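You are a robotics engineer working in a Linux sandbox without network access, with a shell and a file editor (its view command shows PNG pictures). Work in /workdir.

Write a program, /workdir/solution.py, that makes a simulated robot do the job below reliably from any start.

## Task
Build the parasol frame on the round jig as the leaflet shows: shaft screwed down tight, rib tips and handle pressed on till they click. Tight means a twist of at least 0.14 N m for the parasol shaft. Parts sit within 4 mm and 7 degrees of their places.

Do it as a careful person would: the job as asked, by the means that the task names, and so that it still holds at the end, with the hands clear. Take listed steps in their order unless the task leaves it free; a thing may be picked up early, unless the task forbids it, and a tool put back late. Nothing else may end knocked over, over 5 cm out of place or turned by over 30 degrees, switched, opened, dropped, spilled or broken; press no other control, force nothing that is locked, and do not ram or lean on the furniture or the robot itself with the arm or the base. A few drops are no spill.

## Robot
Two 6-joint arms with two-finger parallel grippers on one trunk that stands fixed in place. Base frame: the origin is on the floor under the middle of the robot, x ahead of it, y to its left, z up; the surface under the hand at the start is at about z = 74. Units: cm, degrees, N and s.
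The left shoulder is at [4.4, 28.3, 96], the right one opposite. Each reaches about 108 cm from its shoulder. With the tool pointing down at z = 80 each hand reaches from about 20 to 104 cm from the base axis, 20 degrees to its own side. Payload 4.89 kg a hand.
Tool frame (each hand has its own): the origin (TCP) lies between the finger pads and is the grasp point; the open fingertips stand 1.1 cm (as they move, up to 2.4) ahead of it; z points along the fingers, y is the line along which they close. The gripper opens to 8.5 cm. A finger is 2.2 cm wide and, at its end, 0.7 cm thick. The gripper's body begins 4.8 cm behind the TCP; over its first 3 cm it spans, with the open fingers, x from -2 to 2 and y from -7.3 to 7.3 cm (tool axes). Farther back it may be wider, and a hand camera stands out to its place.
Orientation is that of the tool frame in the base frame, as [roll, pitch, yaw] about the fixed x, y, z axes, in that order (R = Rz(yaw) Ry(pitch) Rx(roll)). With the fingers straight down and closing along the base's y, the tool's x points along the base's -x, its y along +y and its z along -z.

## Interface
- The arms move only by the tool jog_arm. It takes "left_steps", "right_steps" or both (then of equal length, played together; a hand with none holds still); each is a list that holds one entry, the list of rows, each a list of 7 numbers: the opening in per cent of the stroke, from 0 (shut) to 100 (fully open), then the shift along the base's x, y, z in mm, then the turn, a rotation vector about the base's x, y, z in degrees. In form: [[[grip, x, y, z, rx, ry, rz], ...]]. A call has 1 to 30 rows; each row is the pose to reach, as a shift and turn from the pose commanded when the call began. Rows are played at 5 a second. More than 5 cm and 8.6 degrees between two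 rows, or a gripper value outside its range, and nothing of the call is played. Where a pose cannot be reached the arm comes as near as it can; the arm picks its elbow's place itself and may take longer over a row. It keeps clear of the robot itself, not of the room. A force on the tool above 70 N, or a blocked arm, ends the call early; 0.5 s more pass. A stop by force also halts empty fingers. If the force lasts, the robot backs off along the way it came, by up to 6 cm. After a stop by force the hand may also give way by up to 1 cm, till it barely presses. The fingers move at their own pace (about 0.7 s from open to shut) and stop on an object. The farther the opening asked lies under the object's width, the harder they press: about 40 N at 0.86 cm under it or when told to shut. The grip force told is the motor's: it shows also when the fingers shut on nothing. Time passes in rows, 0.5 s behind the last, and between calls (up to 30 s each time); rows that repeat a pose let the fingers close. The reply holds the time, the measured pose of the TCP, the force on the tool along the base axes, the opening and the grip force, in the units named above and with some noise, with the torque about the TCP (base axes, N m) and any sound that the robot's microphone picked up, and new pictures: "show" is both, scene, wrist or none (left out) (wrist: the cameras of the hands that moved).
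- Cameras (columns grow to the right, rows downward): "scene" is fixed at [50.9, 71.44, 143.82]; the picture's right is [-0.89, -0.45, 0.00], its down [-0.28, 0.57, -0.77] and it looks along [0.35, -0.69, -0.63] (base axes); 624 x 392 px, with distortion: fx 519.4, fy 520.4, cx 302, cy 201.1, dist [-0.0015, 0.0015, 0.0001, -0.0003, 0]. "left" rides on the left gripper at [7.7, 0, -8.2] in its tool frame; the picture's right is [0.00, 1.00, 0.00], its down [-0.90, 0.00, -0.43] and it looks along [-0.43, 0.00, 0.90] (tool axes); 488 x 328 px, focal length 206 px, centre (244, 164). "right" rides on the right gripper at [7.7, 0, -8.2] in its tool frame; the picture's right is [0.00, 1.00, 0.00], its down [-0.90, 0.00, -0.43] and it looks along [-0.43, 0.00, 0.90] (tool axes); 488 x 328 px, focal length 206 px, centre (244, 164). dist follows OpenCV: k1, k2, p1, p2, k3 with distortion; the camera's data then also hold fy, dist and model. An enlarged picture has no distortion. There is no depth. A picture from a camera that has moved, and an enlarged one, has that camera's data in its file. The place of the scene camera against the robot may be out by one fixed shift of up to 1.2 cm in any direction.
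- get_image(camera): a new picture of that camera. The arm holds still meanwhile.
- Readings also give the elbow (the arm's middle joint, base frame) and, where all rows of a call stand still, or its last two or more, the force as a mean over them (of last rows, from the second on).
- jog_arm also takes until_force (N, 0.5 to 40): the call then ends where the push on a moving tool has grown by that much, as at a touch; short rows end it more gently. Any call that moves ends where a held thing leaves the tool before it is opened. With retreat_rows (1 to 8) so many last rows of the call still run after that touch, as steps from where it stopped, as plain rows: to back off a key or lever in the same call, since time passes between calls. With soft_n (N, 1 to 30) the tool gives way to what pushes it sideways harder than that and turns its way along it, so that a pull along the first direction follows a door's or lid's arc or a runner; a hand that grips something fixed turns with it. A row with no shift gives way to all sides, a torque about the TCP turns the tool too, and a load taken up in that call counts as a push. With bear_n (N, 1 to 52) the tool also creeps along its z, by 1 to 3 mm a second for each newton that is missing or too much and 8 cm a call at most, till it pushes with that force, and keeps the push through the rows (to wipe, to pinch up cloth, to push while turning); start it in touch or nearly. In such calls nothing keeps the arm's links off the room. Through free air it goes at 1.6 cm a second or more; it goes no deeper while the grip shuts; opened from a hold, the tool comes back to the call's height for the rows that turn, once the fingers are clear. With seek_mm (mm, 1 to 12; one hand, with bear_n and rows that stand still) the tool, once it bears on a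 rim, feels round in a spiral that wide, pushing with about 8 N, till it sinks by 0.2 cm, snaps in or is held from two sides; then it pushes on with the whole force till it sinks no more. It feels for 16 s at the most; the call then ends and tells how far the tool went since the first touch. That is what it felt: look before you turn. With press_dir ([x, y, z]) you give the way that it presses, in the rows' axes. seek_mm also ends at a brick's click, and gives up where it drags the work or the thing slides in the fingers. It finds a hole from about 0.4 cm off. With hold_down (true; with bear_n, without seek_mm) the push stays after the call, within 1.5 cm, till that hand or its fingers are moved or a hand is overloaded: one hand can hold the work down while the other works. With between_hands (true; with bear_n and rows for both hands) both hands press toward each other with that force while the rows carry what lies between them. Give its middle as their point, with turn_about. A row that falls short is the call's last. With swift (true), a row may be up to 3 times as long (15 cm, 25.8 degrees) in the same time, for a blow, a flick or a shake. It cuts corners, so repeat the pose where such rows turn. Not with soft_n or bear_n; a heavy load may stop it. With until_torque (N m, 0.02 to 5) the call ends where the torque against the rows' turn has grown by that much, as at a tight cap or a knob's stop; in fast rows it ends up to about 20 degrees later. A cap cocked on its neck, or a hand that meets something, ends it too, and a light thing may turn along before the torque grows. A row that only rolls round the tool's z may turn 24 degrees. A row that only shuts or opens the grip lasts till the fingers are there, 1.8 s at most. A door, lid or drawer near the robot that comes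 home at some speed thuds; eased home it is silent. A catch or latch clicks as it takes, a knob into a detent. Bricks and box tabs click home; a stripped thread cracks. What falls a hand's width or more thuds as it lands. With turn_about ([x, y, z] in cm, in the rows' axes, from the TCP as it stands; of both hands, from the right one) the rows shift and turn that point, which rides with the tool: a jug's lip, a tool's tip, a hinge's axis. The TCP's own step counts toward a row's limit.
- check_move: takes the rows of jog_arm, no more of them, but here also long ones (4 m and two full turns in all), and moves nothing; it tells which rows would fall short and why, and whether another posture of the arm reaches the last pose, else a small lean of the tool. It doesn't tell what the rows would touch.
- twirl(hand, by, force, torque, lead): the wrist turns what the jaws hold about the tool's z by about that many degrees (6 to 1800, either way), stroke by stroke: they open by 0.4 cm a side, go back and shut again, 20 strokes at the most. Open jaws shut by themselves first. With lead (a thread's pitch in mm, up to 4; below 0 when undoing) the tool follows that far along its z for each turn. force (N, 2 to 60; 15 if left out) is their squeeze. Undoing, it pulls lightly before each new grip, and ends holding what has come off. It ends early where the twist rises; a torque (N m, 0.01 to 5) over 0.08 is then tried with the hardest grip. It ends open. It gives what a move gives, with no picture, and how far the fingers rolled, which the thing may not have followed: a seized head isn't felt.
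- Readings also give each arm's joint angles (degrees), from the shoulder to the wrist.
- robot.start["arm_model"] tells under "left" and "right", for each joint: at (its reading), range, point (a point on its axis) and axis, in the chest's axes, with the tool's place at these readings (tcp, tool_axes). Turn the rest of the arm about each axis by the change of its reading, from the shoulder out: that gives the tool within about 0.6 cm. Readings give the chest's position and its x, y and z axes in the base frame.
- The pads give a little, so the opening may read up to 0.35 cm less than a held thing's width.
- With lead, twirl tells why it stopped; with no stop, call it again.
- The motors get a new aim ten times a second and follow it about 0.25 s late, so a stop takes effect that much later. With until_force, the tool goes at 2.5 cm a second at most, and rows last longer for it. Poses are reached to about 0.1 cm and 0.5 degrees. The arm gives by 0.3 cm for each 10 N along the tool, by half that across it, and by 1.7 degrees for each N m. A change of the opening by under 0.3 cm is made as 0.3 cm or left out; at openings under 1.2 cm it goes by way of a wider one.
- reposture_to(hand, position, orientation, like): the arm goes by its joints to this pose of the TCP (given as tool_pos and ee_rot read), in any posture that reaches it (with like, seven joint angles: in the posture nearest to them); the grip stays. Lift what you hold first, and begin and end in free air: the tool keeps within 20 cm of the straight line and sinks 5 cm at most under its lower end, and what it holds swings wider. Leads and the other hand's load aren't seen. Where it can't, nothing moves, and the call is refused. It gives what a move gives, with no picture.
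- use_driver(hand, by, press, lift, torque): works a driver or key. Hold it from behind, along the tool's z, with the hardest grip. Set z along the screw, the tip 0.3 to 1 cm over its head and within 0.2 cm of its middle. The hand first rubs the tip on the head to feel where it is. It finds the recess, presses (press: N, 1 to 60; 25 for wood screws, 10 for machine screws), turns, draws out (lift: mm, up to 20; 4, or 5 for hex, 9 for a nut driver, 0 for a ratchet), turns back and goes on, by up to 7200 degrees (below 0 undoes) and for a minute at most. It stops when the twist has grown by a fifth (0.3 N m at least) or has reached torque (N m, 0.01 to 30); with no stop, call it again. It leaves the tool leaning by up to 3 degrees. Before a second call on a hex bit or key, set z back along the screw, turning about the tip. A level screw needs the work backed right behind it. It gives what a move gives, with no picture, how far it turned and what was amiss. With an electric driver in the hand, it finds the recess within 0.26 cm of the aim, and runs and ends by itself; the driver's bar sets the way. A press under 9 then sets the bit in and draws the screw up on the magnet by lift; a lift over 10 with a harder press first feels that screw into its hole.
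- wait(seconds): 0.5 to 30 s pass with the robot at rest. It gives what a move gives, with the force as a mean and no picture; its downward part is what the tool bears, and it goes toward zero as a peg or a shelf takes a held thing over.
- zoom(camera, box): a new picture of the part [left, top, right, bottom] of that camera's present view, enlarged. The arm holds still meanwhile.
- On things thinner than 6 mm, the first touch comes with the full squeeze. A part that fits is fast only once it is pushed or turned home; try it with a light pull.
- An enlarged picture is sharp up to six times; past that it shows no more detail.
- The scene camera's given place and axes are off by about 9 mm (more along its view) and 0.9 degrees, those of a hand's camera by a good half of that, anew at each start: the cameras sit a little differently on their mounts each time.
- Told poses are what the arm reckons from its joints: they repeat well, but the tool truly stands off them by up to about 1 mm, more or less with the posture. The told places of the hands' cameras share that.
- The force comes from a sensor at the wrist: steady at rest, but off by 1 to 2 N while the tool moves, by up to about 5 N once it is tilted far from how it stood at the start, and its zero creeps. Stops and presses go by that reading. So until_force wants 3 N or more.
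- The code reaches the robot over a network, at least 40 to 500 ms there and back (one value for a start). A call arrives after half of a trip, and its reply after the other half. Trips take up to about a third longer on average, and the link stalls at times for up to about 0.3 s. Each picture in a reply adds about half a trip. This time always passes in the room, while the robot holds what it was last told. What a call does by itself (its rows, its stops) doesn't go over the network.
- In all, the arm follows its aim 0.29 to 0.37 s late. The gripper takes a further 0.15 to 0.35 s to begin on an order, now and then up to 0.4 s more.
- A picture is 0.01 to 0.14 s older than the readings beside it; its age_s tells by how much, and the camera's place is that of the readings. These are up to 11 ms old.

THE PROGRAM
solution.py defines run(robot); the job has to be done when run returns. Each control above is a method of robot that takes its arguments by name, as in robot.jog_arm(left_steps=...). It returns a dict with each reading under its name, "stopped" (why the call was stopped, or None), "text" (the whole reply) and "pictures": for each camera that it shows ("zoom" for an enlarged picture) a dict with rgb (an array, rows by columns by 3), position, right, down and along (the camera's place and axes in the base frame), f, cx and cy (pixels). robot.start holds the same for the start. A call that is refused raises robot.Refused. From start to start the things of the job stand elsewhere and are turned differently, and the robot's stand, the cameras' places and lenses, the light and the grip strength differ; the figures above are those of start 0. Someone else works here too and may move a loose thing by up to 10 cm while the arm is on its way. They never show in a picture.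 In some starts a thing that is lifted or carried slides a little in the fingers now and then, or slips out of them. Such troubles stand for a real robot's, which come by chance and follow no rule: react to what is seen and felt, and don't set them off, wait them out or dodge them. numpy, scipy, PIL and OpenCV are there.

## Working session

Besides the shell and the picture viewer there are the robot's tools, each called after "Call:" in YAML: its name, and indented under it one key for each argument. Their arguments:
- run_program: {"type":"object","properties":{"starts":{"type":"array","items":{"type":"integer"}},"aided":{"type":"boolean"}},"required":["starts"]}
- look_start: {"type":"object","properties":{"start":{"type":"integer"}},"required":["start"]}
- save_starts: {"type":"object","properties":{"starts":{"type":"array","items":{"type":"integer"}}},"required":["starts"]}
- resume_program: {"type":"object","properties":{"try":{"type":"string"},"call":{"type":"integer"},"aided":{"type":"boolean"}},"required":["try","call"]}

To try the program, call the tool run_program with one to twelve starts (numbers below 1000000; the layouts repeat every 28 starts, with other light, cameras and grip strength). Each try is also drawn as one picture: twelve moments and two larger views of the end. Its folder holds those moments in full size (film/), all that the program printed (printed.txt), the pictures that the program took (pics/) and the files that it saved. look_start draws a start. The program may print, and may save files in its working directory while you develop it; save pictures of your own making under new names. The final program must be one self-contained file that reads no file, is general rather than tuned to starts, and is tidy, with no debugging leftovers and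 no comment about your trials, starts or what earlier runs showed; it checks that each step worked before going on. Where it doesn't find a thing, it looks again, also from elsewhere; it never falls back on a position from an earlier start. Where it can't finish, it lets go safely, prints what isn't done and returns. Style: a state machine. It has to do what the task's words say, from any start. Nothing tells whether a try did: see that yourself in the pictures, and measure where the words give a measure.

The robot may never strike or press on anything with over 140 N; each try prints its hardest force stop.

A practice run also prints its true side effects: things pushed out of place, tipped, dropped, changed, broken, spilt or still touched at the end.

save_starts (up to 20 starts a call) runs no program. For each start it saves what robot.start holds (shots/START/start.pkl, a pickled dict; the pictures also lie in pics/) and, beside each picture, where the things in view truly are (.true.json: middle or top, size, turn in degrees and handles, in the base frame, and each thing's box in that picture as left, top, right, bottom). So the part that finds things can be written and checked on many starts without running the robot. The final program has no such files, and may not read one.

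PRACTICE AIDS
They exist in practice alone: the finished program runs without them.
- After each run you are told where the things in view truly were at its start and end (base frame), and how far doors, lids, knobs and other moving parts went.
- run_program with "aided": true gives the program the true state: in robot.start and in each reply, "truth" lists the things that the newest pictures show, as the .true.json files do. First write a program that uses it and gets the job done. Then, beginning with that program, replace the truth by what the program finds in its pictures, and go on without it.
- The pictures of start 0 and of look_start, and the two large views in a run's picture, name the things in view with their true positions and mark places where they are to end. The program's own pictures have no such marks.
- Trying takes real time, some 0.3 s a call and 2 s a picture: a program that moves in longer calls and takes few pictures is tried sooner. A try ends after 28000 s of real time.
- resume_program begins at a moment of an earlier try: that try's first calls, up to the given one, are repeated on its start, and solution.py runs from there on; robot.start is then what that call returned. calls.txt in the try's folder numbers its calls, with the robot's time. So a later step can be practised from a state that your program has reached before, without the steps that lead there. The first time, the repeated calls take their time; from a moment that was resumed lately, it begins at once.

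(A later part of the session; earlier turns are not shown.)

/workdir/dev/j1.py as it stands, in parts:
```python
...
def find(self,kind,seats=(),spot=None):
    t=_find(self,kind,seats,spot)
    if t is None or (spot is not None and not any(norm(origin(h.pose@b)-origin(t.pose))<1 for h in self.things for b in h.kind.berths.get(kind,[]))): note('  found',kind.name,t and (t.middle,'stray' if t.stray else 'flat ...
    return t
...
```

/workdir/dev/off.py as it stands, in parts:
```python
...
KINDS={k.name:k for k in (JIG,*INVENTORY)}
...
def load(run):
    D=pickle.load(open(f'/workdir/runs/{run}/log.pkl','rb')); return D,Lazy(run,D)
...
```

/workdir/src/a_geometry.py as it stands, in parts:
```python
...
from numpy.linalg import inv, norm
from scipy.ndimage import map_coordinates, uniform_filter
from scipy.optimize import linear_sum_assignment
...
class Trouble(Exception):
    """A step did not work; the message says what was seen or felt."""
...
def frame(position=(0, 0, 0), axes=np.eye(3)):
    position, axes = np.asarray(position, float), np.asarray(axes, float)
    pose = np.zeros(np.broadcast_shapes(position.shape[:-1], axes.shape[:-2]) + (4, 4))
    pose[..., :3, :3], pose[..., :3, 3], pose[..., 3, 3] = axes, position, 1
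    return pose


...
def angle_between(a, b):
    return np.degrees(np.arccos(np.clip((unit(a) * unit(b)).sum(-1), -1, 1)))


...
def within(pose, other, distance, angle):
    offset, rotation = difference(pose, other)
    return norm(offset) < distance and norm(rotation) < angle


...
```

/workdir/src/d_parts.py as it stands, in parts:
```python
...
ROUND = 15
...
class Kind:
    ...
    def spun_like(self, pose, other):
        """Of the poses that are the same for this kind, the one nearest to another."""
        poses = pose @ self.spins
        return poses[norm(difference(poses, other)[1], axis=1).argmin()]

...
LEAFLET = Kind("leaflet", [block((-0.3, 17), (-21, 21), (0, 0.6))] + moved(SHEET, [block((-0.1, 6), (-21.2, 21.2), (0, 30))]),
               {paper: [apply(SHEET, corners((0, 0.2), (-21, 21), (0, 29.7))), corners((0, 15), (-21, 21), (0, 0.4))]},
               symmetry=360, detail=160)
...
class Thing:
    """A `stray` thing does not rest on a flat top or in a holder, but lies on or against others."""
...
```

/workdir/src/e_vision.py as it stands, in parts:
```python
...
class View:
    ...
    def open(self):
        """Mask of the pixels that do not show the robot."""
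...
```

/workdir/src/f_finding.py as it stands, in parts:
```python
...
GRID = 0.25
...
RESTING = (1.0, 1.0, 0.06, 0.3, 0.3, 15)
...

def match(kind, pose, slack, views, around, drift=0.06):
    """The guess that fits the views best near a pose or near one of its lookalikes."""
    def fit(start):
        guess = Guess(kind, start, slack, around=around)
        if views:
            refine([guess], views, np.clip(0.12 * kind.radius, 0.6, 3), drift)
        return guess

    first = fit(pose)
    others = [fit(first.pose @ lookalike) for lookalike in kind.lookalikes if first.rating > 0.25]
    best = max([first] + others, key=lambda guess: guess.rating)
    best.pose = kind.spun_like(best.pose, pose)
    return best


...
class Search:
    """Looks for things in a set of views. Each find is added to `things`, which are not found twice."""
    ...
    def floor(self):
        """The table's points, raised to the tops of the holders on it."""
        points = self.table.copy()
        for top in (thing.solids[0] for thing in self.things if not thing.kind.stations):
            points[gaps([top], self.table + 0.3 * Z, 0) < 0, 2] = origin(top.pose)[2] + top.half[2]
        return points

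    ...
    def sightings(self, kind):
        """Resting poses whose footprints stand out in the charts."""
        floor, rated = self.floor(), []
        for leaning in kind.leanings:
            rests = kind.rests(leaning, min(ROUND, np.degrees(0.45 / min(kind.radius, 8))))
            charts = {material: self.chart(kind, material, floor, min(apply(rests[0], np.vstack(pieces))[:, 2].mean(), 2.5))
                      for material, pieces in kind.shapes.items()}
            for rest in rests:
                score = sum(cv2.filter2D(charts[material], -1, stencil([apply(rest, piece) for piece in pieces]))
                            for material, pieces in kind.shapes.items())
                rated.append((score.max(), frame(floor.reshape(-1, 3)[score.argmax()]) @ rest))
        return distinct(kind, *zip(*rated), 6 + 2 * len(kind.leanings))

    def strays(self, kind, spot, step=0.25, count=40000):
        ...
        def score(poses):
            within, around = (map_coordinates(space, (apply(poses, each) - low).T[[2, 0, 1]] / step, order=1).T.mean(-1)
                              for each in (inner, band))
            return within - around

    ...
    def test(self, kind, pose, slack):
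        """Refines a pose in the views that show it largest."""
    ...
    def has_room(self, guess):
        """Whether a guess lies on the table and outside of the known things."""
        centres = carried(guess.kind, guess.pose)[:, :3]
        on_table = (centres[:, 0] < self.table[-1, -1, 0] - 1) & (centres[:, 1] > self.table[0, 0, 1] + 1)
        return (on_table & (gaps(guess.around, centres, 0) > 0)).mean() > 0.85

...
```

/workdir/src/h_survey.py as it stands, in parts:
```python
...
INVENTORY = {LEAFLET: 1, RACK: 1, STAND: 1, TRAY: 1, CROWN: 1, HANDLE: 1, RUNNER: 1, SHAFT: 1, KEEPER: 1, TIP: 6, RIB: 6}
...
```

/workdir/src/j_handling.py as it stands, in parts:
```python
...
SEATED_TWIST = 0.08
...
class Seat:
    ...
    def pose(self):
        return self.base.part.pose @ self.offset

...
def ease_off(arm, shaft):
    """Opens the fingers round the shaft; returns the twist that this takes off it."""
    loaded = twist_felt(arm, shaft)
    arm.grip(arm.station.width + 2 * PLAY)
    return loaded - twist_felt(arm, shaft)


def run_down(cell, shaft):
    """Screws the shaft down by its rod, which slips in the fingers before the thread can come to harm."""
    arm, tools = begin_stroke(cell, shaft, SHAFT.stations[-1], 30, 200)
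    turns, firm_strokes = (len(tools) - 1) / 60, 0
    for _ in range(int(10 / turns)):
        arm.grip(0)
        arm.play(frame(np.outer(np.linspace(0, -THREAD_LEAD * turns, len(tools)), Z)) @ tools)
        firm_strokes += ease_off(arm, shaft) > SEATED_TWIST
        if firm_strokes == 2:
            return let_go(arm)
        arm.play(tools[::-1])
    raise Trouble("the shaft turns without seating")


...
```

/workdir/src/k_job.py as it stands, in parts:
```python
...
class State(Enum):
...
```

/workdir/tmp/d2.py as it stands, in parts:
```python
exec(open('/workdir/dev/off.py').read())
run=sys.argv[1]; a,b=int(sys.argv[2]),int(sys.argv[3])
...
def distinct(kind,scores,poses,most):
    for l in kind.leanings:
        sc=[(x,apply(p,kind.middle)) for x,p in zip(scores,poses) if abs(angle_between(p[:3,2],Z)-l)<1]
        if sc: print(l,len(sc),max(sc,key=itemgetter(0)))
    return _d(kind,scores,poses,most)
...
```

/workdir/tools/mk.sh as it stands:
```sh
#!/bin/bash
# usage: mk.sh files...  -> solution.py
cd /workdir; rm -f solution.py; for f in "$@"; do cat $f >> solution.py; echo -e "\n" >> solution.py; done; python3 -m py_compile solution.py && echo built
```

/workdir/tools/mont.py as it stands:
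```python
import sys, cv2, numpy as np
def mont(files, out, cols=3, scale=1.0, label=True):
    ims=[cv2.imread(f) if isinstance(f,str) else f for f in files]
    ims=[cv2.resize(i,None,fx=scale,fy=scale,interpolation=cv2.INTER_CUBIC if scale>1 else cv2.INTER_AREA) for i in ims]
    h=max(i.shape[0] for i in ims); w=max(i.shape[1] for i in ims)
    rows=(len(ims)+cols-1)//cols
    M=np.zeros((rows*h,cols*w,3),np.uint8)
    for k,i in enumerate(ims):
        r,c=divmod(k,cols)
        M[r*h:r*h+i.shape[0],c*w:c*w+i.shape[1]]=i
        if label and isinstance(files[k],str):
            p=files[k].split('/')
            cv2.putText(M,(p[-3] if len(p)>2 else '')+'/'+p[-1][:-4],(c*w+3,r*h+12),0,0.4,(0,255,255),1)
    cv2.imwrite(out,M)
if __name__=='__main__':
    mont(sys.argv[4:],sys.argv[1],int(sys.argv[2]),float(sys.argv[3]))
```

```bash
cd /workdir && tools/e <<'E'
sub('f_','''        floor, rated = self.floor(), []
        for leaning in kind.leanings:
            rests = kind.rests(leaning, min(ROUND, np.degrees(0.45 / min(kind.radius, 8))))
''','''        floor, found = self.floor(), []
        for leaning in kind.leanings:
            rests, rated = kind.rests(leaning, min(ROUND, np.degrees(0.45 / min(kind.radius, 8)))), []
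''','''                rated.append((score.max(), frame(floor.reshape(-1, 3)[score.argmax()]) @ rest))
        return distinct(kind, *zip(*rated), 6 + 2 * len(kind.leanings))
''','''                rated += [(score[peak], frame(floor[peak]) @ rest) for peak in peaks(score, kind.radius)]
            found += distinct(kind, *zip(*rated), 2 + 6 // len(kind.leanings))
        return found
''','''def match(kind, pose''','''def peaks(score, radius):
    """Where a chart of scores is highest, and where else it comes close to that."""
    tops = np.where(score == maximum_filter(score, int(2 * radius / GRID) + 1), score, 0).ravel()
    best, *others = np.argsort(tops)[:-4:-1]
    return [np.unravel_index(i, score.shape) for i in [best] + [i for i in others if tops[i] > 0.75 * tops[best]]]


def match(kind, pose''')
sub('a_','map_coordinates, uniform','map_coordinates, maximum_filter, uniform')
sub('j_','''        firm_strokes += ease_off(arm, shaft) > SEATED_TWIST
''','''        firm_strokes = firm_strokes + 1 if ease_off(arm, shaft) > SEATED_TWIST else 0
''')
E
cat > tmp/d3.py <<'E'
exec(open('/workdir/dev/off.py').read())
for run in sys.argv[1:]:
    D,L=load(run)
    groups=[];cur=[]
    first=min(D['snaps'])
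    idx=[i for i,l in enumerate(D['log']) if l['call']<=first and l['tag']=='survey']
    views=[L[i] for i in idx[-18:]]
    S=D['snaps'][first]
    old=[Thing(KINDS[n],np.array(p)) for n,p in S['things']]
    s=Search(views,np.array(S['table']),old[:1]); t0=time.process_time()
    for kind,count in INVENTORY.items():
        for _ in range(count):
            if not s.find(kind): break
    msg=[]
    for a,b,tag in((s.things,old,'new'),(old,s.things,'old')):
        for t in a:
            if not any(o.kind is t.kind and within(t.kind.spun_like(t.pose,o.pose),o.pose,.4,6) for o in b): msg.append((tag,t.kind.name,t.middle,angle_between(t.pose[:3,2],Z).round()))
    print(run,len(s.things),len(old),round(time.process_time()-t0),msg,flush=True)
E
ls -d runs/025* runs/027* | xargs -n1 basename > tmp/rl.txt; (head -12 tmp/rl.txt | OMP_NUM_THREADS=1 xargs timeout 570 python3 tmp/d3.py > tmp/o1.txt 2>&1 &  tail -12 tmp/rl.txt | OMP_NUM_THREADS=1 xargs timeout 570 python3 tmp/d3.py > tmp/o2.txt 2>&1; wait); cat tmp/o1.txt tmp/o2.txt | cut -c1-400
```

```text
025_start26 21 22 25 [('old', 'leaflet', array([111.83,   2.01,  87.25]), np.float64(0.0))]
025_start27 22 22 22 [('new', 'rib tip', array([ 66.02, -52.2 ,  75.21]), np.float64(89.0)), ('old', 'rib tip', array([ 66.09, -52.21,  75.21]), np.float64(89.0))]
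025_start42 22 22 25 []
025_start43 22 22 23 []
025_start44 22 22 24 []
025_start45 22 22 23 [('new', 'rib tip', array([ 71.07, -29.63,  75.33]), np.float64(89.0)), ('old', 'rib tip', array([ 71.15, -29.64,  75.32]), np.float64(89.0))]
025_start46 22 22 19 [('new', 'rib tip', array([ 74.24, -29.19,  75.21]), np.float64(91.0)), ('new', 'rib tip', array([ 80.31, -40.1 ,  75.24]), np.float64(91.0)), ('old', 'rib tip', array([ 80.36, -40.08,  75.25]), np.float64(91.0)), ('old', 'rib tip', array([ 74.12, -29.12,  75.26]), np.float64(89.0))]
025_start47 22 22 19 [('new', 'rib tip', array([ 72.71, -49.41,  75.28]), np.float64(91.0)), ('old', 'rib tip', array([ 72.59, -49.43,  75.28]), np.float64(89.0))]
025_start48 22 22 22 []
025_start49 21 22 22 [('old', 'leaflet', array([106.88, -10.11,  87.14]), np.float64(0.0))]
025_start50 22 22 21 [('new', 'rib tip', array([ 66.94, -44.  ,  75.31]), np.float64(91.0)), ('new', 'rib tip', array([ 69.29, -31.75,  75.25]), np.float64(91.0)), ('old', 'rib tip', array([ 67.05, -43.89,  75.3 ]), np.float64(89.0)), ('old', 'rib tip', array([ 69.38, -31.76,  75.26]), np.float64(91.0))]
025_start51 21 22 23 [('new', 'rib tip', array([ 70.19, -49.53,  75.26]), np.float64(89.0)), ('old', 'leaflet', array([106.22,  -2.33,  87.23]), np.float64(0.0)), ('old', 'rib tip', array([ 70.26, -49.53,  75.27]), np.float64(91.0))]
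027_start112 22 22 23 [('new', 'rib tip', array([ 68.51, -39.79,  75.28]), np.float64(89.0)), ('new', 'rib tip', array([ 67.96, -27.35,  75.26]), np.float64(91.0)), ('old', 'rib tip', array([ 68.59, -39.8 ,  75.26]), np.float64(89.0)), ('old', 'rib tip', array([ 67.86, -27.37,  75.27]), np.float64(89.0))]
027_start113 22 22 22 []
027_start114 22 22 25 []
027_start115 21 22 25 [('new', 'crown', array([ 95.27, -43.87,  75.57]), np.float64(0.0)), ('old', 'leaflet', array([106.13,   3.75,  87.14]), np.float64(0.0)), ('old', 'crown', array([ 95.36, -43.21,  76.92]), np.float64(136.0))]
027_start116 22 22 23 []
027_start117 22 22 23 [('new', 'rib tip', array([ 70.29, -34.13,  75.28]), np.float64(89.0)), ('old', 'rib tip', array([ 70.38, -34.13,  75.26]), np.float64(91.0))]
027_start118 22 22 24 [('new', 'rib tip', array([ 72.28, -45.91,  75.28]), np.float64(91.0)), ('new', 'rib tip', array([ 71.7 , -42.87,  75.26]), np.float64(89.0)), ('new', 'rib tip', array([ 72.66, -48.97,  75.27]), np.float64(89.0)), ('old', 'rib tip', array([ 72.19, -45.94,  75.27]), np.float64(91.0)), ('old', 'rib tip', array([ 71.79, -42.85,  75.26]), np.float64(91.0)), ('old', 'rib tip', arr
027_start119 22 22 20 []
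027_start120 21 22 21 [('new', 'rib tip', array([ 72.2 , -44.1 ,  75.33]), np.float64(89.0)), ('old', 'leaflet', array([111.67,  -4.78,  87.22]), np.float64(0.0)), ('old', 'rib tip', array([ 72.14, -44.13,  75.34]), np.float64(89.0))]
027_start121 22 22 17 [('new', 'rib tip', array([ 73.95, -41.59,  75.36]), np.float64(91.0)), ('old', 'rib tip', array([ 73.94, -41.45,  75.39]), np.float64(91.0))]
027_start122 22 22 20 [('new', 'crown', array([ 71.76, -57.86,  75.65]), np.float64(0.0)), ('new', 'runner', array([102.19, -48.56,  75.57]), np.float64(0.0)), ('old', 'crown', array([ 72.24, -57.73,  76.99]), np.float64(136.0)), ('old', 'runner', array([102.69, -48.98,  75.  ]), np.float64(83.0))]
027_start74 22 22 21 [('new', 'rib tip', array([ 74.16, -29.26,  75.3 ]), np.float64(91.0)), ('old', 'rib tip', array([ 74.07, -29.29,  75.26]), np.float64(91.0))]
```

```bash
cd /workdir && grep -h "found .* None" runs/02[3-7]*/trace.txt | sort | uniq -c; grep -l "found [^l].* None" runs/02[3-7]*/trace.txt; grep -c "^SURVEY" runs/02[3-7]*/trace.txt | awk -F: '{s+=$2} END {print s, NR}'; cat > tmp/d4.py <<'E'
exec(open('/workdir/dev/off.py').read())
for run in sys.argv[1:]:
    D,L=load(run)
    first=min(D['snaps'])
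    idx=[i for i,l in enumerate(D['log']) if l['call']<=first and l['tag']=='survey']
    S=D['snaps'][first]
    old=[Thing(KINDS[n],np.array(p)) for n,p in S['things']]
    out=[]
    for k in range(0,len(idx),18):
        views=[L[i] for i in idx[k:k+18]]
        s=Search(views,np.array(S['table']),old[:1])
        gs=[s.test(LEAFLET,p,RESTING) for p in s.sightings(LEAFLET)]
        g=max(gs,key=lambda g:g.rating) if gs else None
        out.append(g and (round(float(g.rating),2),round(float(g.support),2),round(float(g.seen),2),bool(s.has_room(g)),sum(x.rating>.52 for x in gs).item(),len(gs)))
    print(run,out,flush=True)
E
(head -12 tmp/rl.txt | OMP_NUM_THREADS=1 xargs timeout 570 python3 tmp/d4.py > tmp/o1.txt 2>&1 &  tail -12 tmp/rl.txt | OMP_NUM_THREADS=1 xargs timeout 570 python3 tmp/d4.py > tmp/o2.txt 2>&1; wait); cat tmp/o1.txt tmp/o2.txt | cut -c1-400
```

```text
      1   found keeper disc None
     36   found leaflet None
runs/025_start44/trace.txt
157 36
025_start26 [(0.7, 0.7, 3.28, True, 2, 8), (0.08, 0.08, 1.09, False, 0, 8)]
025_start27 [(0.67, 0.67, 1.59, True, 1, 8)]
025_start42 [(0.66, 0.66, 3.66, True, 3, 8), (0.85, 0.85, 1.2, True, 2, 8)]
025_start43 [(0.77, 0.77, 1.55, True, 1, 8)]
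025_start44 [(0.66, 0.66, 2.11, True, 2, 8)]
025_start45 [(0.71, 0.71, 2.17, True, 3, 8), (0.77, 0.83, 0.93, True, 1, 8)]
025_start46 [(0.71, 0.71, 2.03, True, 3, 8)]
025_start47 [(0.71, 0.71, 2.69, True, 1, 8)]
025_start48 [(0.65, 0.65, 1.69, True, 1, 8), (0.83, 0.83, 1.64, True, 1, 8)]
025_start49 [(0.75, 0.75, 2.22, True, 2, 8), (0.28, 0.31, 0.9, True, 0, 8)]
025_start50 [(0.71, 0.71, 1.22, True, 2, 8)]
025_start51 [(0.75, 0.75, 2.14, True, 3, 8), (0.27, 0.27, 1.19, False, 0, 8)]
027_start112 [(0.58, 0.58, 1.81, True, 1, 8)]
027_start113 [(0.6, 0.6, 1.71, True, 1, 8)]
027_start114 [(0.75, 0.75, 2.43, True, 1, 8), (0.7, 0.82, 0.85, True, 1, 8)]
027_start115 [(0.68, 0.68, 2.23, True, 3, 8), (0.14, 0.14, 1.21, True, 0, 8)]
027_start116 [(0.63, 0.63, 2.44, True, 1, 8)]
027_start117 [(0.66, 0.66, 2.18, True, 1, 8), (0.87, 0.87, 2.41, True, 2, 8)]
027_start118 [(0.67, 0.67, 1.81, True, 1, 8)]
027_start119 [(0.69, 0.69, 2.41, True, 1, 8)]
027_start120 [(0.64, 0.64, 2.16, True, 2, 8), (0.28, 0.31, 0.9, True, 0, 8)]
027_start121 [(0.71, 0.71, 1.68, True, 1, 8)]
027_start122 [(0.68, 0.68, 2.98, True, 1, 8), (0.81, 0.81, 1.42, True, 1, 8)]
027_start74 [(0.65, 0.65, 2.64, True, 3, 8)]
```

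```bash
cd /workdir && tools/e <<'E'
sub('k_','''        return State.PLAN if self.roomy else State.MAKE_ROOM

''','''        if self.roomy:
            return State.PLAN
        for kind, count in INVENTORY.items():
            if sum(thing.kind is kind for thing in self.cell.things) < count and self.setbacks < 3:
                raise Trouble(f"a {kind.name} is not in sight")
        return State.MAKE_ROOM

''')
E
cat src/g_motion.py
```

```text
# ---------------------------------------------------------------- moving the arms

TOUCH = 4.0
TRAVEL_MARGIN = 2.2
ARM_MARGIN = 3.0
PASSING_MARGIN = 0.8
VIEW_DIRECTIONS = (turn(Z, np.arange(0, 360, 15)) @ turn(Y, 180 - np.array([6, 20, 33, 46, 58, 70, 82]))[:, None]).reshape(-1, 4, 4)
VIEW_ROLLS = turn(Z, np.arange(0, 360, 30))
ATTITUDES = (VIEW_DIRECTIONS[:, None] @ VIEW_ROLLS).reshape(-1, 4, 4)


class Roadmap:
    """Finds an arm's way to a goal posture. Between postures the joints turn evenly, `margin` clear of all known things."""

    def __init__(self, arm, goal, margin):
        self.arm, self.margin, self.solids, self.random = arm, margin, arm.cell.obstacles(arm), arm.cell.random
        self.ends = np.array([arm.joints, goal])

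    def scatter(self, pose, spread, count):
        """Random poses round a pose."""
        turns = Rotation.from_rotvec(self.random.normal(0, 2.5 * spread, (count, 3)), True).as_matrix()
        return frame(self.random.normal(origin(pose), spread, (count, 3)), turns @ pose[:3, :3])

    def detours(self):
        """Postures above, behind, beside and between the ends."""
        sign, home, random = self.arm.sign, self.arm.home, self.random
        poses = [home]
        for end in forward(sign, self.ends)[0]:
            homeward = unit((origin(home) - origin(end)) * [1, 1, 0])
            poses += [frame(up * Z + back * homeward) @ end for up in (0, 2.5, 5, 9, 15, 24) for back in (0, 5, 12, 24)][1:]
            poses += [end @ shift(z=-5), end @ shift(z=-12), *self.scatter(shift(z=6) @ end, 4.7, 30)]
        between = forward(sign, np.linspace(*self.ends, 100))[0]
        postures = inverse(sign, np.vstack([poses, frame(random.normal([0, 0, 5], [8, 8, 5], (100, 3))) @ between]))
        postures = postures[np.isfinite(postures[:, 0])]
        a, b = random.choice(postures, (2, 100))
        return np.vstack([postures, a + (b - a) * (0.7 * random.random((100, 1)) + 0.3 * random.random(a.shape))])

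    def hazard(self, joints):
        """How bad it would be to lose a held part in each posture: the higher it is, the farther it may bounce."""
        arm = self.arm
        if arm.load is None:
            return np.zeros(joints.shape[:-1])
        (front, _, level), (_, left, _) = arm.cell.table
        x, y, z = np.moveaxis(apply(forward(arm.sign, joints)[0] @ arm.hold, arm.load.kind.middle), -1, 0)
        height, inland = np.maximum(z - level, 0), np.maximum(np.minimum(x - front, left - y), -2)
        return height / 8 + 12 * np.exp(-inland / (1 + 0.4 * height))

    def toll(self, first, last):
        return 12 + swing(first, last) * (1 + self.hazard(np.linspace(first, last, 12)).mean(0))

    def needed(self, room, gone):
        """The room that is asked for at distances from an end that has so much; near a cramped end, less will do."""
        return np.clip(room - 0.15 + self.margin * gone / 30, np.minimum(room - 0.15 + gone / 8, 0.15), self.margin)

    def snag(self, first, last):
        """The posture between two others that lacks the most room, if any does. A narrow way is gone over twice."""
        for step in (1.3, 0.4):
            path = np.linspace(first, last, int(swing(first, last) / step) + 5)
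            room, gone = self.arm.room(path, self.solids), swing(first, path)
            lack = np.minimum(self.needed(room[0], gone), self.needed(room[-1], gone[::-1])) - room
            if lack.max() > 0:
                return path[lack.argmax()]
            if room.min() > 0.5:
                break
        return None

    def search(self):
        """The postures of a cheap free way, or None. Only the stretches of the cheapest way so far are checked."""
        if self.arm.room(self.ends, self.solids)[1] < -0.3:
            return None
        detours = self.detours()
        nodes = np.vstack([self.ends, detours[self.arm.room(detours, self.solids) > self.margin]])
        lengths, hazards = swing(nodes[:, None], nodes), self.hazard(nodes)
        costs = 12 + lengths * (1 + (hazards[:, None] + hazards) / 2)
        checked = np.zeros(costs.shape, bool)
        while checked.sum() < 400:
            before, way = dijkstra(costs, indices=0, return_predecessors=True)[1], [1]
            if before[1] < 0:
                break
            while way[0] != 0:
                way.insert(0, before[way[0]])
            unchecked = [edge for edge in zip(way, way[1:]) if not checked[edge]]
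            if not unchecked:
                return nodes[way]
            for i, j in unchecked:
                checked[i, j] = True
                if (snag := self.snag(nodes[i], nodes[j])) is None:
                    costs[i, j] = self.toll(nodes[i], nodes[j])
                else:
                    away = swing(nodes, snag)
                    passing = np.sqrt(np.abs(away[:, None] + away - lengths) * lengths / 2)
                    costs *= 1 + 0.12 * np.exp(-passing / 6) * ~checked
                    costs[i, j] = 0
        return None

    def ease(self, way):
        """Shifts the corners of a way, a little at a time, to where it costs less and a long load has room to spare."""
        sign = self.arm.sign
        self.margin += self.arm.load.kind.radius / 10
        for spread, i in itertools.product(np.geomspace(3, 0.8, 8), range(1, len(way) - 1)):
            trials = np.vstack([way[i], inverse(sign, self.scatter(forward(sign, way[i])[0], spread, 40))])
            tolls = self.toll(way[i - 1], trials) + self.toll(trials, way[i + 1])
            for trial in trials[np.argsort(tolls)[:(tolls < tolls[0]).sum():3]]:
                if (self.arm.room(trial[None], self.solids)[0] > self.margin
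                        and self.snag(way[i - 1], trial) is None and self.snag(trial, way[i + 1]) is None):
                    way[i] = trial
                    break
        return way


class Arm:
    """One arm with its gripper; `load` is the thing it holds and `hold` that thing's pose in the tool frame.

    While the other arm works it waits at `home`, or at the pose `offer` if it holds its load out to be taken.
    """

    def __init__(self, cell, side):
        self.cell, self.side, self.sign = cell, side, 1 if side == "right" else -1
        self.opening = min(self.width, STROKE)
        self.load = self.hold = self.station = self.offer = None
        self.home = shift(42, -30 * self.sign, 106) @ DOWN
        self.lens = Lens()
        self.first_view = View(cell.readings["pictures"][side], self.lens, self.solids)
        self.camera = inv(self.pose) @ self.first_view.told

    def reading(self, name):
        return np.array(self.cell.readings[f"{self.side}_{name}"], float)

    @property
    def pose(self):
        return frame(self.reading("tool_pos"), Rotation.from_euler("xyz", self.reading("ee_rot"), True).as_matrix())

    @property
    def joints(self):
        return np.delete(self.reading("joint angles"), 2)

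    @property
    def width(self):
        return float(self.reading("gripper_width"))

    @property
    def force(self):
        return self.reading("wrist_force")

    @property
    def gripping(self):
        return self.width > self.opening + 0.1 and self.reading("grip_force") > 5

    @property
    def other(self):
        return self.cell.left if self is self.cell.right else self.cell.right

    @property
    def solids(self):
        return moved(self.pose, hand_solids(self.width)) + [capsule(*link) for link in forward(self.sign, self.joints)[1]]

    @property
    def waiting(self):
        return self.home if self.offer is None else self.offer

    @property
    def margin(self):
        return ARM_MARGIN if self.offer is None else PASSING_MARGIN

    @property
    def parked(self):
        """The room that the arm takes up while it waits."""
        links = forward(self.sign, inverse(self.sign, self.waiting))[1]
        hand = hand_solids(STROKE if self.offer is None else self.width)
        return grown(moved(self.waiting, hand) + [capsule(*link) for link in links], self.margin)

    def clearance(self, joints, solids, width, cargo=None):
        """Smallest distance of arm, hand and cargo (balls in the tool frame) from the solids, for each posture."""
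        pose, links = forward(self.sign, joints)
        hand = hand_balls(round(width, 1))
        hand = hand if cargo is None else np.vstack([hand, cargo])
        centres = [apply(pose, hand[:, :3])] + [np.linspace(a, b, 7, axis=-2) for a, b, _ in links]
        radii = np.concatenate([hand[:, 3]] + [np.full(7, radius + 1) for *_, radius in links])
        return gaps(solids, np.concatenate(centres, -2), radii).min(-1)

    def room(self, joints, solids):
        if self.load is None:
            return self.clearance(joints, solids, self.opening)
        cargo = np.vstack([carried(self.load.kind, self.hold), throat(self.station.width)])
        return self.clearance(joints, solids, self.width, cargo)

    def jog(self, poses, start=None, **options):
        """Plays poses as rows; returns why the call stopped early, or None."""
        offsets, turns = difference(np.asarray(poses), self.pose if start is None else start)
        rows = np.column_stack([np.full(len(offsets), 100 * self.opening / STROKE), 10 * offsets, turns])
        return self.cell.call("jog_arm", **{f"{self.side}_steps": [rows.tolist()]}, **options)["stopped"]

    def grip(self, opening):
        self.opening = float(np.clip(opening, 0, STROKE))
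        self.jog([self.pose] * 3)

    def line(self, target, step=1.5, rest=2, **options):
        """Goes straight to a pose at `step` cm a row, and stays there for `rest` rows."""
        start = self.pose
        offset, rotation = difference(target, start)
        count = int(np.clip(np.ceil(max(norm(offset) / step, norm(rotation) / 6)), 1, 30 - rest))
        shares = np.minimum(np.arange(1, count + rest + 1) / count, 1)
        return self.jog([about(origin(start), twist(share * np.r_[offset, rotation])) @ start for share in shares],
                        **options)

    def settle(self, target):
        """Takes out what is left of the distance to a pose in free air."""
        for _ in range(3):
            offset, rotation = difference(target, self.pose)
            if norm(offset) < 0.08 and norm(rotation) < 0.5:
                return
            self.line(target)

    def play(self, poses):
        """Goes through any number of poses, a row for each, and comes to rest at the last.

        A held part may have slid in the fingers, so the arm feels for a touch and draws the part back from it.
        """
        poses = np.array([self.pose, *poses, poses[-1], poses[-1]])
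        guard = {"until_force": 2 * TOUCH} if self.load else {}
        for first in range(1, len(poses), 30):
            rows = poses[first:first + 30]
            stopped = self.jog(rows, poses[first - 1], **guard)
            if stopped or not within(self.pose, rows[-1], 2, 8):
                if self.load and self.gripping:
                    offsets, turns = difference(poses, self.pose)
                    reached = (norm(offsets, axis=1) + norm(turns, axis=1) / 2).argmin()
                    self.line(poses[max(reached - 1, 0)], step=0.5)
                raise Trouble(f"the {self.side} arm stopped on its way: {stopped or 'it fell short'}")

    def sweep(self, goal):
        """Turns the joints evenly to a posture, easing in and out."""
        path = np.linspace(self.joints, goal, 120)
        poses = forward(self.sign, path)[0]
        offsets, turns = difference(poses[1:], poses[:-1])
        effort = np.maximum.reduce([norm(offsets, axis=1) / 4.2, norm(turns, axis=1) / 7.5,
                                    np.abs(np.diff(path, axis=0)).max(1) / 9 + 1e-6])
        effort = np.r_[0, np.cumsum(effort)]
        speeds = np.r_[0.4, np.ones(int(np.ceil(effort[-1]))), 0.6, 0.25]
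        shares = np.interp(np.cumsum(speeds) / speeds.sum() * effort[-1], effort, np.linspace(0, 1, 120))
        self.play(forward(self.sign, path[0] + np.outer(shares, goal - path[0]))[0])

    def route(self, goal):
        """Postures that lead to a goal posture, with as much room round them as can be had; None if there are none."""
        for share in (1, 0.5, 0.25):
            roadmap = Roadmap(self, goal, TRAVEL_MARGIN * share)
            if ways := [way for _ in range(6 if self.load else 1) if (way := roadmap.search()) is not None]:
                way = min(ways, key=lambda way: roadmap.toll(way[:-1], way[1:]).sum())
                return (roadmap.ease(way) if self.load else way)[1:]
        return None

    def follow(self, way):
        for posture in way:
            if np.abs(posture - self.joints).max() > 0.5:
                self.sweep(posture)

    def way_to(self, target):
        goal = inverse(self.sign, target)
        return self.route(goal) if np.isfinite(goal[0]) else None

    def travel(self, target):
        if (way := self.way_to(target)) is None:
            self.cell.mishaps.append(target)
            raise Trouble(f"the {self.side} arm has no free way to {origin(target).round()}")
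        self.follow(way)

    def park(self):
        """Goes to the waiting pose; if the other arm is in the way, that goes first."""
        if not within(self.pose, self.waiting, 0.5, 2):
            if self.way_to(self.waiting) is None:
                self.other.travel(self.other.waiting)
            self.travel(self.waiting)

    def picture(self, points=None):
        """A new view from where the hand is, enlarged to show just the points if any are given."""
        if points is None:
            return View(self.cell.call("get_image", camera=self.side)["pictures"][self.side], self.lens, self.solids + self.other.solids)
        first = self.first_view
        size = np.array(first.raw.shape[1::-1])
        pixels = np.clip(first.pixels(apply(first.told @ inv(self.pose @ self.camera), points)), 0, size)
        half = size / 2 * np.clip(((np.ptp(pixels, axis=0) * 1.2 + 24) / size).max(), 1 / 6, 1)
        middle = np.clip((pixels.min(0) + pixels.max(0)) / 2, half, size - half)
        box = np.rint([*(middle - half), *(middle + half)]).astype(int).tolist()
        picture = self.cell.call("zoom", camera=self.side, box=box)["pictures"]["zoom"]
        return View(picture, self.lens, self.solids + self.other.solids)

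    def face(self, target, distances, wish, aim=(-14, 0, 0), reserved=()):
        """Brings the camera to where it faces a point; `wish` gives the cost of camera poses [place, roll].

        The camera is turned by `aim` from there, so that the point shows clear of the fingers.
        The arm ends well away from the `reserved` solids.
        """
        places = np.concatenate([frame(target) @ VIEW_DIRECTIONS @ shift(z=-distance) for distance in distances])
        cameras = places[:, None] @ VIEW_ROLLS @ twist(np.r_[0.0, 0, 0, aim])
        tools = cameras @ inv(self.camera)
        joints = inverse(self.sign, tools)
        costs = wish(cameras) + strain(joints) / 3 + np.nan_to_num(swing(self.joints, joints)) / 90
        order = np.argsort(costs, axis=None)[:min(np.isfinite(costs).sum(), 2400)]
        solids, failures = self.cell.obstacles(self) + grown(reserved, ARM_MARGIN / 2), 0
        for batch in np.array_split(order, 40):
            clear = batch[self.room(joints.reshape(-1, 6)[batch], solids) > TRAVEL_MARGIN] if len(batch) else []
            if len(clear) and failures < 3:
                way = self.route(joints.reshape(-1, 6)[clear[0]])
                if way is not None:
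                    return self.follow(way)
                failures += 1
        raise Trouble(f"the {self.side} camera finds no place to look from")

    def watch(self, points, solids, avoid, reserved=()):
        """An enlarged view of points from a new place, where the solids hide few of them and not along what to avoid."""
        def wish(cameras):
            rays = origin(cameras[:, :1]) - points.mean(0)
            covered = hidden(solids, origin(cameras[:, :1]), points + 0.3 * unit(rays)).mean(1, keepdims=True)
            return (7 * covered + 2.5 * ((unit(rays) @ np.transpose(avoid)) ** 2).sum(-1) + norm(rays, axis=-1) / 25
                    + 1.2 * (norm(origin(cameras) - origin(self.pose @ self.camera), axis=-1) < 11))

        self.face(points.mean(0), (22, 29, 38, 50), wish, reserved=reserved)
        return self.picture(points)


class Cell:
    """The robot with its latest readings, and what is known of the things round it."""

    def __init__(self, robot):
        self.robot, self.readings = robot, dict(robot.start)
        self.left, self.right = self.arms = Arm(self, "left"), Arm(self, "right")
        self.table, self.furniture, self.things = None, [], []
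        self.clicks, self.mishaps = 0, []
        self.random = np.random.default_rng(0)

    def call(self, control, **arguments):
        reply = getattr(self.robot, control)(**arguments)
        self.readings.update(reply)
        self.clicks += any(sound in str(reply.get("heard")) for sound in ("snap", "click"))
        for arm in self.arms:
            if arm.load:
                arm.load.pose = arm.pose @ arm.hold
        return reply

    @property
    def holder(self):
        return next((arm for arm in self.arms if arm.load and arm.offer is None), None)

    def scenery(self, *without):
        return self.furniture + [solid for thing in self.things if thing not in without for solid in thing.solids]

    def obstacles(self, arm, *without):
        return self.scenery(arm.load, *without) + grown(arm.other.solids, arm.other.margin)
```

```bash
cd /workdir && cat src/i_planning.py
```

```text
# ---------------------------------------------------------------- choosing grips and stopovers

PLAY = 0.9
LIFT = 3.5
APPROACH = 4.2
ELBOW_ROOM = 6.0
HANDLING_COST = 2.5
PASSING_WAY = 0.3 * Z
ESCAPES = unit(np.vstack([Z, ring(1, 1, 12), ring(1, 0.3, 12)]))


class Grasp(NamedTuple):
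    """The tool's pose in the part's frame."""
    pose: np.ndarray
    station: Station
    cost: float


class Place(NamedTuple):
    """Where a part can stay and the way it leaves from there; `owner` is the part that lies there, or the seat."""
    pose: np.ndarray
    way_out: np.ndarray = LIFT * Z
    owner: object = None
    cost: float = 0.0


class Leg(NamedTuple):
    """One arm takes a part from `start` to `end`, the places' poses being spun to suit the grasp."""
    arm: Arm
    grasp: Grasp
    start: Place
    end: Place


def grasp_pose(station, tilt, aside=0.0, depth=1.2):
    """The station lies `aside` from the pads' middle line and `depth` behind their ends."""
    return station.pose @ turn(Y, tilt) @ DOWN @ shift(-aside, 0, depth - fingertip(station.width))


@lru_cache(maxsize=None)
def grasps(kind):
    """All grasps in which only the pads touch the part."""
    found = []
    for station in kind.stations:
        hand = balls(hand_solids(station.width)[4:])
        for tilt, (aside, depth, cost) in itertools.product(station.tilts, station.pad_points):
            pose = grasp_pose(station, tilt, aside, depth)
            if gaps(kind.solids, apply(pose, hand[:, :3]), hand[:, 3]).min() > 0.4:
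                found.append(Grasp(pose, station, station.cost + cost))
    return found


def stopovers(cell, part, count=10):
    """Places on the bare table, well apart, where a part can be set down and taken anew."""
    kind, (near, far) = part.kind, cell.table
    spots = lattice(near + [6, 14, 0], far - [22, 14, 0], near[2], 2.0).reshape(-1, 3)
    loads = [arm.load for arm in cell.arms]
    room = gaps([solid for thing in cell.things if thing not in loads for solid in thing.solids], spots + 0.5 * Z, 0, cap=15)
    costs = np.where(room > kind.radius + 2.5, np.maximum(8 - room, 0) / 5 + ramp(spots[:, 0] - near[0], 14, 4), np.inf)
    places = []
    while count and np.isfinite(costs.min()):
        best, count = np.argmin(costs + norm(spots - (near + far) / 2, axis=1) / 40), count - 1
        spot, cost = spots[best], costs[best] + norm(spots[best] - part.middle) / 25
        places += [Place(frame(spot) @ rest, cost=cost) for rest in kind.rests(kind.leanings[0], ROUND)]
        places += [Place(frame(spot) @ rest, cost=cost + 0.5) for leaning in kind.leanings[1:]
                   for rest in kind.rests(leaning, 2 * ROUND)]
        costs[norm(spots - spot, axis=1) < 9] = np.inf
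    return places


def free_way(cell, part):
    """The way on which a loose part is lifted: straight up unless something is over it, else rather toward the robot."""
    body = carried(part.kind, part.pose)
    paths = np.multiply.outer(np.linspace(0.4, 1, 6), LIFT * ESCAPES)[:, :, None] + body[:, :3]
    rooms = gaps(cell.scenery(part), paths, body[:, 3], cap=0.6).min((0, 2))
    return LIFT * ESCAPES[np.argmax(rooms + ESCAPES @ [-0.05, 0, 0.3])]


def over_rails(cell):
    """The room just over the tray's small rails, between which the fingers would catch."""
    trays = [thing for thing in cell.things if thing.kind is TRAY]
    return [solid for tray in trays for solid in moved(shift(z=0.3), tray.solids[1:])]


class Planner:
    """Finds the cheapest chain of grasps and places that brings a part to a goal.

    Each way for an arm to hold the part at a place links that place with that arm's grasp. The links that matter
    are checked for clearance till the cheapest chain has none left unchecked.
    """

    def __init__(self, cell, kind, starts, between, goals):
        self.cell, self.places, self.holder = cell, starts + between + goals, cell.holder
        self.grasps = list(grasps(kind))
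        self.part = starts[0].owner if len(starts) == 1 else None
        if self.holder:
            self.part = self.holder.load
            self.grasps.append(Grasp(inv(self.holder.hold), self.holder.station, 0.0))
        index = np.arange(len(self.places))
        self.at_start, self.at_goal = (np.where(mask, 0, np.inf) for mask in (index < len(starts), index >= len(index) - len(goals)))
        self.in_hand = np.full(2 * len(self.grasps), np.inf)
        if self.holder:
            self.in_hand[cell.arms.index(self.holder) - 2] = 0
        self.poses = np.reshape([place.pose for place in self.places], (-1, 1, 4, 4)) @ kind.spins
        self.grips, self.widths, self.fees = map(np.array, zip(*((g.pose, g.station.width, g.cost) for g in self.grasps)))
        links = [self.links(place, side) for place in index for side, arm in enumerate(cell.arms) if arm.offer is None]
        self.hand, self.place, self.spin, self.costs = map(np.concatenate, zip(*links, np.zeros((4, 0), int)))
        self.cost, self.first_leg = self.solve()

    def links(self, place, side):
        """The links of one place and one arm whose hand is above the table and within reach."""
        x, y, z, height = (self.poses[place, :, 2] @ self.grips).transpose(2, 0, 1)
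        widths = self.widths[:, None]
        lowest = height + np.minimum(z * fingertip(widths) - 1.1 * np.abs(x) - (widths / 2 + 1) * np.abs(y), -9 * z - 4)
        grasp, spin = np.nonzero((lowest > self.cell.table[0][2] - 0.05) & (z < 0.4))
        tools = self.poses[place, spin] @ self.grips[grasp]
        costs = strain(inverse(self.cell.arms[side].sign, tools)) + (lean(tools) / 50) ** 2 + 2 * np.abs(tools[:, 2, 1])
        costs += HANDLING_COST + (self.fees[grasp] + self.places[place].cost) / 2
        for mishap in self.cell.mishaps:
            costs += 3 * (np.abs(tools - mishap)[:, :3] < [0.2, 0.2, 0.2, APPROACH + 1]).all((1, 2))
        keep = np.isfinite(costs)
        return 2 * grasp[keep] + side, np.full(keep.sum(), place), spin[keep], costs[keep]

    def spread(self, at_place, in_hand):
        """Cheapest costs from those given to every place and every arm's grasp."""
        at_place, in_hand = at_place.copy(), in_hand.copy()
        for _ in range(4):
            np.minimum.at(in_hand, self.hand, at_place[self.place] + self.costs)
            np.minimum.at(at_place, self.place, in_hand[self.hand] + self.costs)
        return at_place, in_hand

    def check(self, links):
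        """Adds the cost of coming and going to links; infinite where there is no room for it."""
        groups = {}
        for link in links:
            owner = self.places[self.place[link]].owner
            key = self.hand[link] % 2, self.widths[self.hand[link] // 2], owner if isinstance(owner, Thing) else None
            groups.setdefault(key, []).append(link)
        for (side, width, part), group in groups.items():
            arm = self.cell.arms[side]
            tools = self.poses[self.place[group], self.spin[group]] @ self.grips[self.hand[group] // 2]
            ways = np.array([self.places[place].way_out for place in self.place[group]])
            joints = inverse(arm.sign, np.stack([tools, tools @ shift(z=-APPROACH / 3), tools @ shift(z=-APPROACH),
                                                 frame(ways / 2) @ tools, frame(ways) @ tools]))
            room = np.where(np.ptp(joints, axis=0).max(1) < 50, 1.0, 0.0)
            solids = self.cell.scenery(part, self.part) + over_rails(self.cell) + arm.other.parked
            stages = [(joints[0], width), *((postures, width + PLAY) for postures in joints), (joints[-1], width, throat(width))]
            for postures, *hand in stages:
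                if (free := room > 0).any():
                    room[free] = np.minimum(room[free], arm.clearance(postures[free], solids, *hand))
            extra = np.maximum(1.2 - 2 * room, 0) + np.nan_to_num(strain(joints).max(0)) - strain(joints[0])
            self.costs[group] += np.where(room > 0, extra, np.inf)

    def solve(self):
        """The cost of the cheapest chain and its first leg."""
        checked, batch = np.zeros(len(self.costs), bool), 60
        while True:
            to_place, to_hand = self.spread(self.at_start, self.in_hand)
            from_place, from_hand = self.spread(self.at_goal, np.full(len(self.in_hand), np.inf))
            through = self.costs + np.minimum(to_place[self.place] + from_hand[self.hand], to_hand[self.hand] + from_place[self.place])
            if not np.isfinite(through).any():
                return np.inf, None
            unchecked = np.flatnonzero(~checked & np.isfinite(through))
            if not (through[unchecked] < through.min() + 1e-6).any():
                break
            unchecked = unchecked[np.argsort(through[unchecked])]
            at_ends = np.isfinite(np.minimum(self.at_start, self.at_goal))[self.place[unchecked]]
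            links = np.union1d(unchecked[:batch], unchecked[at_ends][:batch])
            self.check(links)
            checked[links], batch = True, min(batch * 3 // 2, 1000)
        take = None if self.holder else np.argmin(self.at_start[self.place] + self.costs + from_hand[self.hand])
        hand = self.in_hand.argmin() if self.holder else self.hand[take]
        give = np.argmin(np.where(self.hand == hand, self.costs + from_place[self.place], np.inf))
        start = None if self.holder else self.spun(take)
        return through.min(), Leg(self.cell.arms[hand % 2], self.grasps[hand // 2], start, self.spun(give))

    def spun(self, link):
        return self.places[self.place[link]]._replace(pose=self.poses[self.place[link], self.spin[link]])


def plan_lift(cell, starts):
    """A leg that just takes the part at one of the starts; None if no hand gets round any of them."""
    return Planner(cell, starts[0].owner.kind, starts, [], starts).first_leg


def plan_aside(cell, start, wanted):
    """A leg that sets the part at a start down where it leaves the one at a wanted place free to be taken, if any does."""
    part = start.owner

    def frees(pose):
        part.pose = pose
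        leg, part.pose = plan_lift(cell, [wanted]), start.pose
        return leg is not None

    places = [place for place in stopovers(cell, part) if norm(origin(place.pose - wanted.pose)) > 3 * ELBOW_ROOM]
    while places and frees(frame()):
        leg = Planner(cell, part.kind, [start], [], places).first_leg
        if leg is None or frees(leg.end.pose):
            return leg
        places = [place for place in places if norm(origin(place.pose - leg.end.pose)) > ELBOW_ROOM]
    return None


def room_left(goal, starts, taken):
    """How much of `ELBOW_ROOM` a rib at a goal would leave round the ribs at all starts but the taken one."""
    others = np.reshape([carried(RIB, shift(z=LIFT / 2) @ start.pose) for start in starts if start is not taken], (-1, 4))
    return gaps(moved(goal.pose, RIB.solids), others[:, :3], others[:, 3], ELBOW_ROOM).min(initial=ELBOW_ROOM)


def hardest_pair(cell, starts, goals):
    """Shares out the ribs among their seats; of the pairs that leave the most room, tells the hardest to join."""
    costs = np.array([[min(Planner(cell, RIB, [start], [], [goal]).cost, 50) for goal in goals] for start in starts])
    rated = [((room_left(goals[j], starts, starts[i]), costs[i, j]), starts[i], goals[j])
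             for i, j in zip(*linear_sum_assignment(costs))]
    return max(rated, key=itemgetter(0))[1:]


def plan_offer(arm, centre, goals):
    """Sets where an arm holds out its rib near a centre, so that the other arm can take it, and on to a goal if possible."""
    tools = frame(centre) @ ATTITUDES @ frame(-apply(arm.hold, RIB.middle))
    joints = inverse(arm.sign, tools)
    costs = (strain(joints) + angle_between(tools[:, :3, 2], arm.sign * Y - 1.5 * Z) / 20
             + angle_between((tools @ arm.hold)[:, :3, 2], arm.sign * Y + 1.5 * Z) / 20)
    order = np.argsort(costs + arm.cell.random.random(len(costs)))[:min(np.isfinite(costs).sum(), 80)]
    best = np.inf, None
    for i in order[arm.room(joints[order], arm.cell.scenery(arm.load) + arm.other.parked) > TRAVEL_MARGIN][:25]:
        arm.offer = tools[i]
        start = Place(tools[i] @ arm.hold, PASSING_WAY, arm.load)
        planner = Planner(arm.cell, RIB, [start], [], goals + [start._replace(cost=40)])
        if planner.cost + costs[i] / 2 < best[0]:
            best = planner.cost + costs[i] / 2, tools[i]
    arm.offer = best[1]
    if arm.offer is None:
        raise Trouble("the rib cannot be passed to the other hand")
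```

```bash
cd /workdir && tools/mk.sh src/*.py && python3 - <<'E'
import ast,re,collections
src=open('solution.py').read(); tree=ast.parse(src)
words=collections.Counter(re.findall(r'[A-Za-z_]\w*',re.sub(r'""".*?"""','',src,flags=re.S)))
defs=set()
for n in ast.walk(tree):
    if isinstance(n,(ast.FunctionDef,ast.ClassDef)): defs.add(n.name)
    elif isinstance(n,ast.Name) and isinstance(n.ctx,ast.Store): defs.add(n.id)
    elif isinstance(n,ast.Attribute) and isinstance(n.ctx,ast.Store): defs.add(n.attr)
    elif isinstance(n,ast.alias): defs.add(n.asname or n.name)
print('once:',[d for d in defs if words[d]<2])
for f in ast.walk(tree):
    if isinstance(f,ast.FunctionDef):
        st={n.id for n in ast.walk(f) if isinstance(n,ast.Name) and isinstance(n.ctx,ast.Store)}|{a.arg for a in f.args.args}
        ld={n.id for n in ast.walk(f) if isinstance(n,ast.Name) and isinstance(n.ctx,ast.Load)}
        u=st-ld-{'_','self'}
        if u: print(f.name,u)
E
awk 'length>120 {print FILENAME":"FNR": "length}' src/*.py | wc -l;  awk 'length>120 {print substr(FILENAME,5,1)":"FNR": "$0}' src/*.py
```

```text
built
once: ['inspect', 'pick', 'plan', '__post_init__', 'hover', 'press', 'make_room', 'nudge', 'screw']
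29
d:113: KEEPER = Kind("keeper disc", [drum(2.4, 0, 0.9)], {steel: lathe((2.38, 0.84), (2.38, 0.9))}, [Station(shift(z=0.55), 4.8)])
d:147: LEAFLET = Kind("leaflet", [block((-0.3, 17), (-21, 21), (0, 0.6))] + moved(SHEET, [block((-0.1, 6), (-21.2, 21.2), (0, 30))]),
e:157:                 visible &= ~hidden(view.robot, eye - 4 * toward, points - (15 if material is black else 0) * toward, 0.05)
f:116:             charts = {material: self.chart(kind, material, floor, min(apply(rests[0], np.vstack(pieces))[:, 2].mean(), 2.5))
f:129:         space = np.array([np.max([fuse(material, self.views, layer) for material in kind.shapes], 0) for layer in points])
f:150:             trials = poses[:, None] @ frame(shifts * reach / 2, Rotation.from_rotvec(turns * reach / reach.max() / 1.5).as_matrix())
f:183:         alike = [thing for thing in self.things if thing.kind is LEAFLET or thing.kind.shapes.keys() & kind.shapes.keys()]
f:205:         self.things.append(Thing(kind, self.right_way_round(pose) if kind is RIB and not berthed else pose, bool(astray)))
g:7: VIEW_DIRECTIONS = (turn(Z, np.arange(0, 360, 15)) @ turn(Y, 180 - np.array([6, 20, 33, 46, 58, 70, 82]))[:, None]).reshape(-1, 4, 4)
g:13:     """Finds an arm's way to a goal posture. Between postures the joints turn evenly, `margin` clear of all known things."""
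g:30:             poses += [frame(up * Z + back * homeward) @ end for up in (0, 2.5, 5, 9, 15, 24) for back in (0, 5, 12, 24)][1:]
g:155:         return moved(self.pose, hand_solids(self.width)) + [capsule(*link) for link in forward(self.sign, self.joints)[1]]
g:277:             return View(self.cell.call("get_image", camera=self.side)["pictures"][self.side], self.lens, self.solids + self.other.solids)
g:310:         """An enlarged view of points from a new place, where the solids hide few of them and not along what to avoid."""
h:6: INVENTORY = {LEAFLET: 1, RACK: 1, STAND: 1, TRAY: 1, CROWN: 1, HANDLE: 1, RUNNER: 1, SHAFT: 1, KEEPER: 1, TIP: 6, RIB: 6}
h:46:             arm.face(jig.middle, (38, 44, 52), lambda cameras: (lean(cameras) / 40) ** 2 - novelty(cameras, used) / 20, aim)
i:58:     room = gaps([solid for thing in cell.things if thing not in loads for solid in thing.solids], spots + 0.5 * Z, 0, cap=15)
i:72:     """The way on which a loose part is lifted: straight up unless something is over it, else rather toward the robot."""
i:100:         self.at_start, self.at_goal = (np.where(mask, 0, np.inf) for mask in (index < len(starts), index >= len(index) - len(goals)))
i:105:         self.grips, self.widths, self.fees = map(np.array, zip(*((g.pose, g.station.width, g.cost) for g in self.grasps)))
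i:147:             stages = [(joints[0], width), *((postures, width + PLAY) for postures in joints), (joints[-1], width, throat(width))]
i:160:             through = self.costs + np.minimum(to_place[self.place] + from_hand[self.hand], to_hand[self.hand] + from_place[self.place])
i:187:     """A leg that sets the part at a start down where it leaves the one at a wanted place free to be taken, if any does."""
i:206:     others = np.reshape([carried(RIB, shift(z=LIFT / 2) @ start.pose) for start in starts if start is not taken], (-1, 4))
i:219:     """Sets where an arm holds out its rib near a centre, so that the other arm can take it, and on to a goal if possible."""
j:146:                   for x, z in ((0, 0), (-0.9, 0), (0.9, 0), (0, 0.9)) for pitch in (-45, -32, -20, -10, 0, 10, 20, 32, 45)]
j:218:     costs = strain(joints).max(0) + np.abs(lean(tools) - 30) / 20 + np.abs(tools[:, :3, 1] @ way) - tools[:, :3, 2] @ way
k:101:         tips = np.vstack([carried(TIP, self.jig.part.pose @ rib.offset @ RIB_END @ shift(z=SPIGOT)) for rib in self.ribs])
k:282:         """Lets go, and sees with both cameras that the part stays in its seat. After the last rib, all are looked over."""
```

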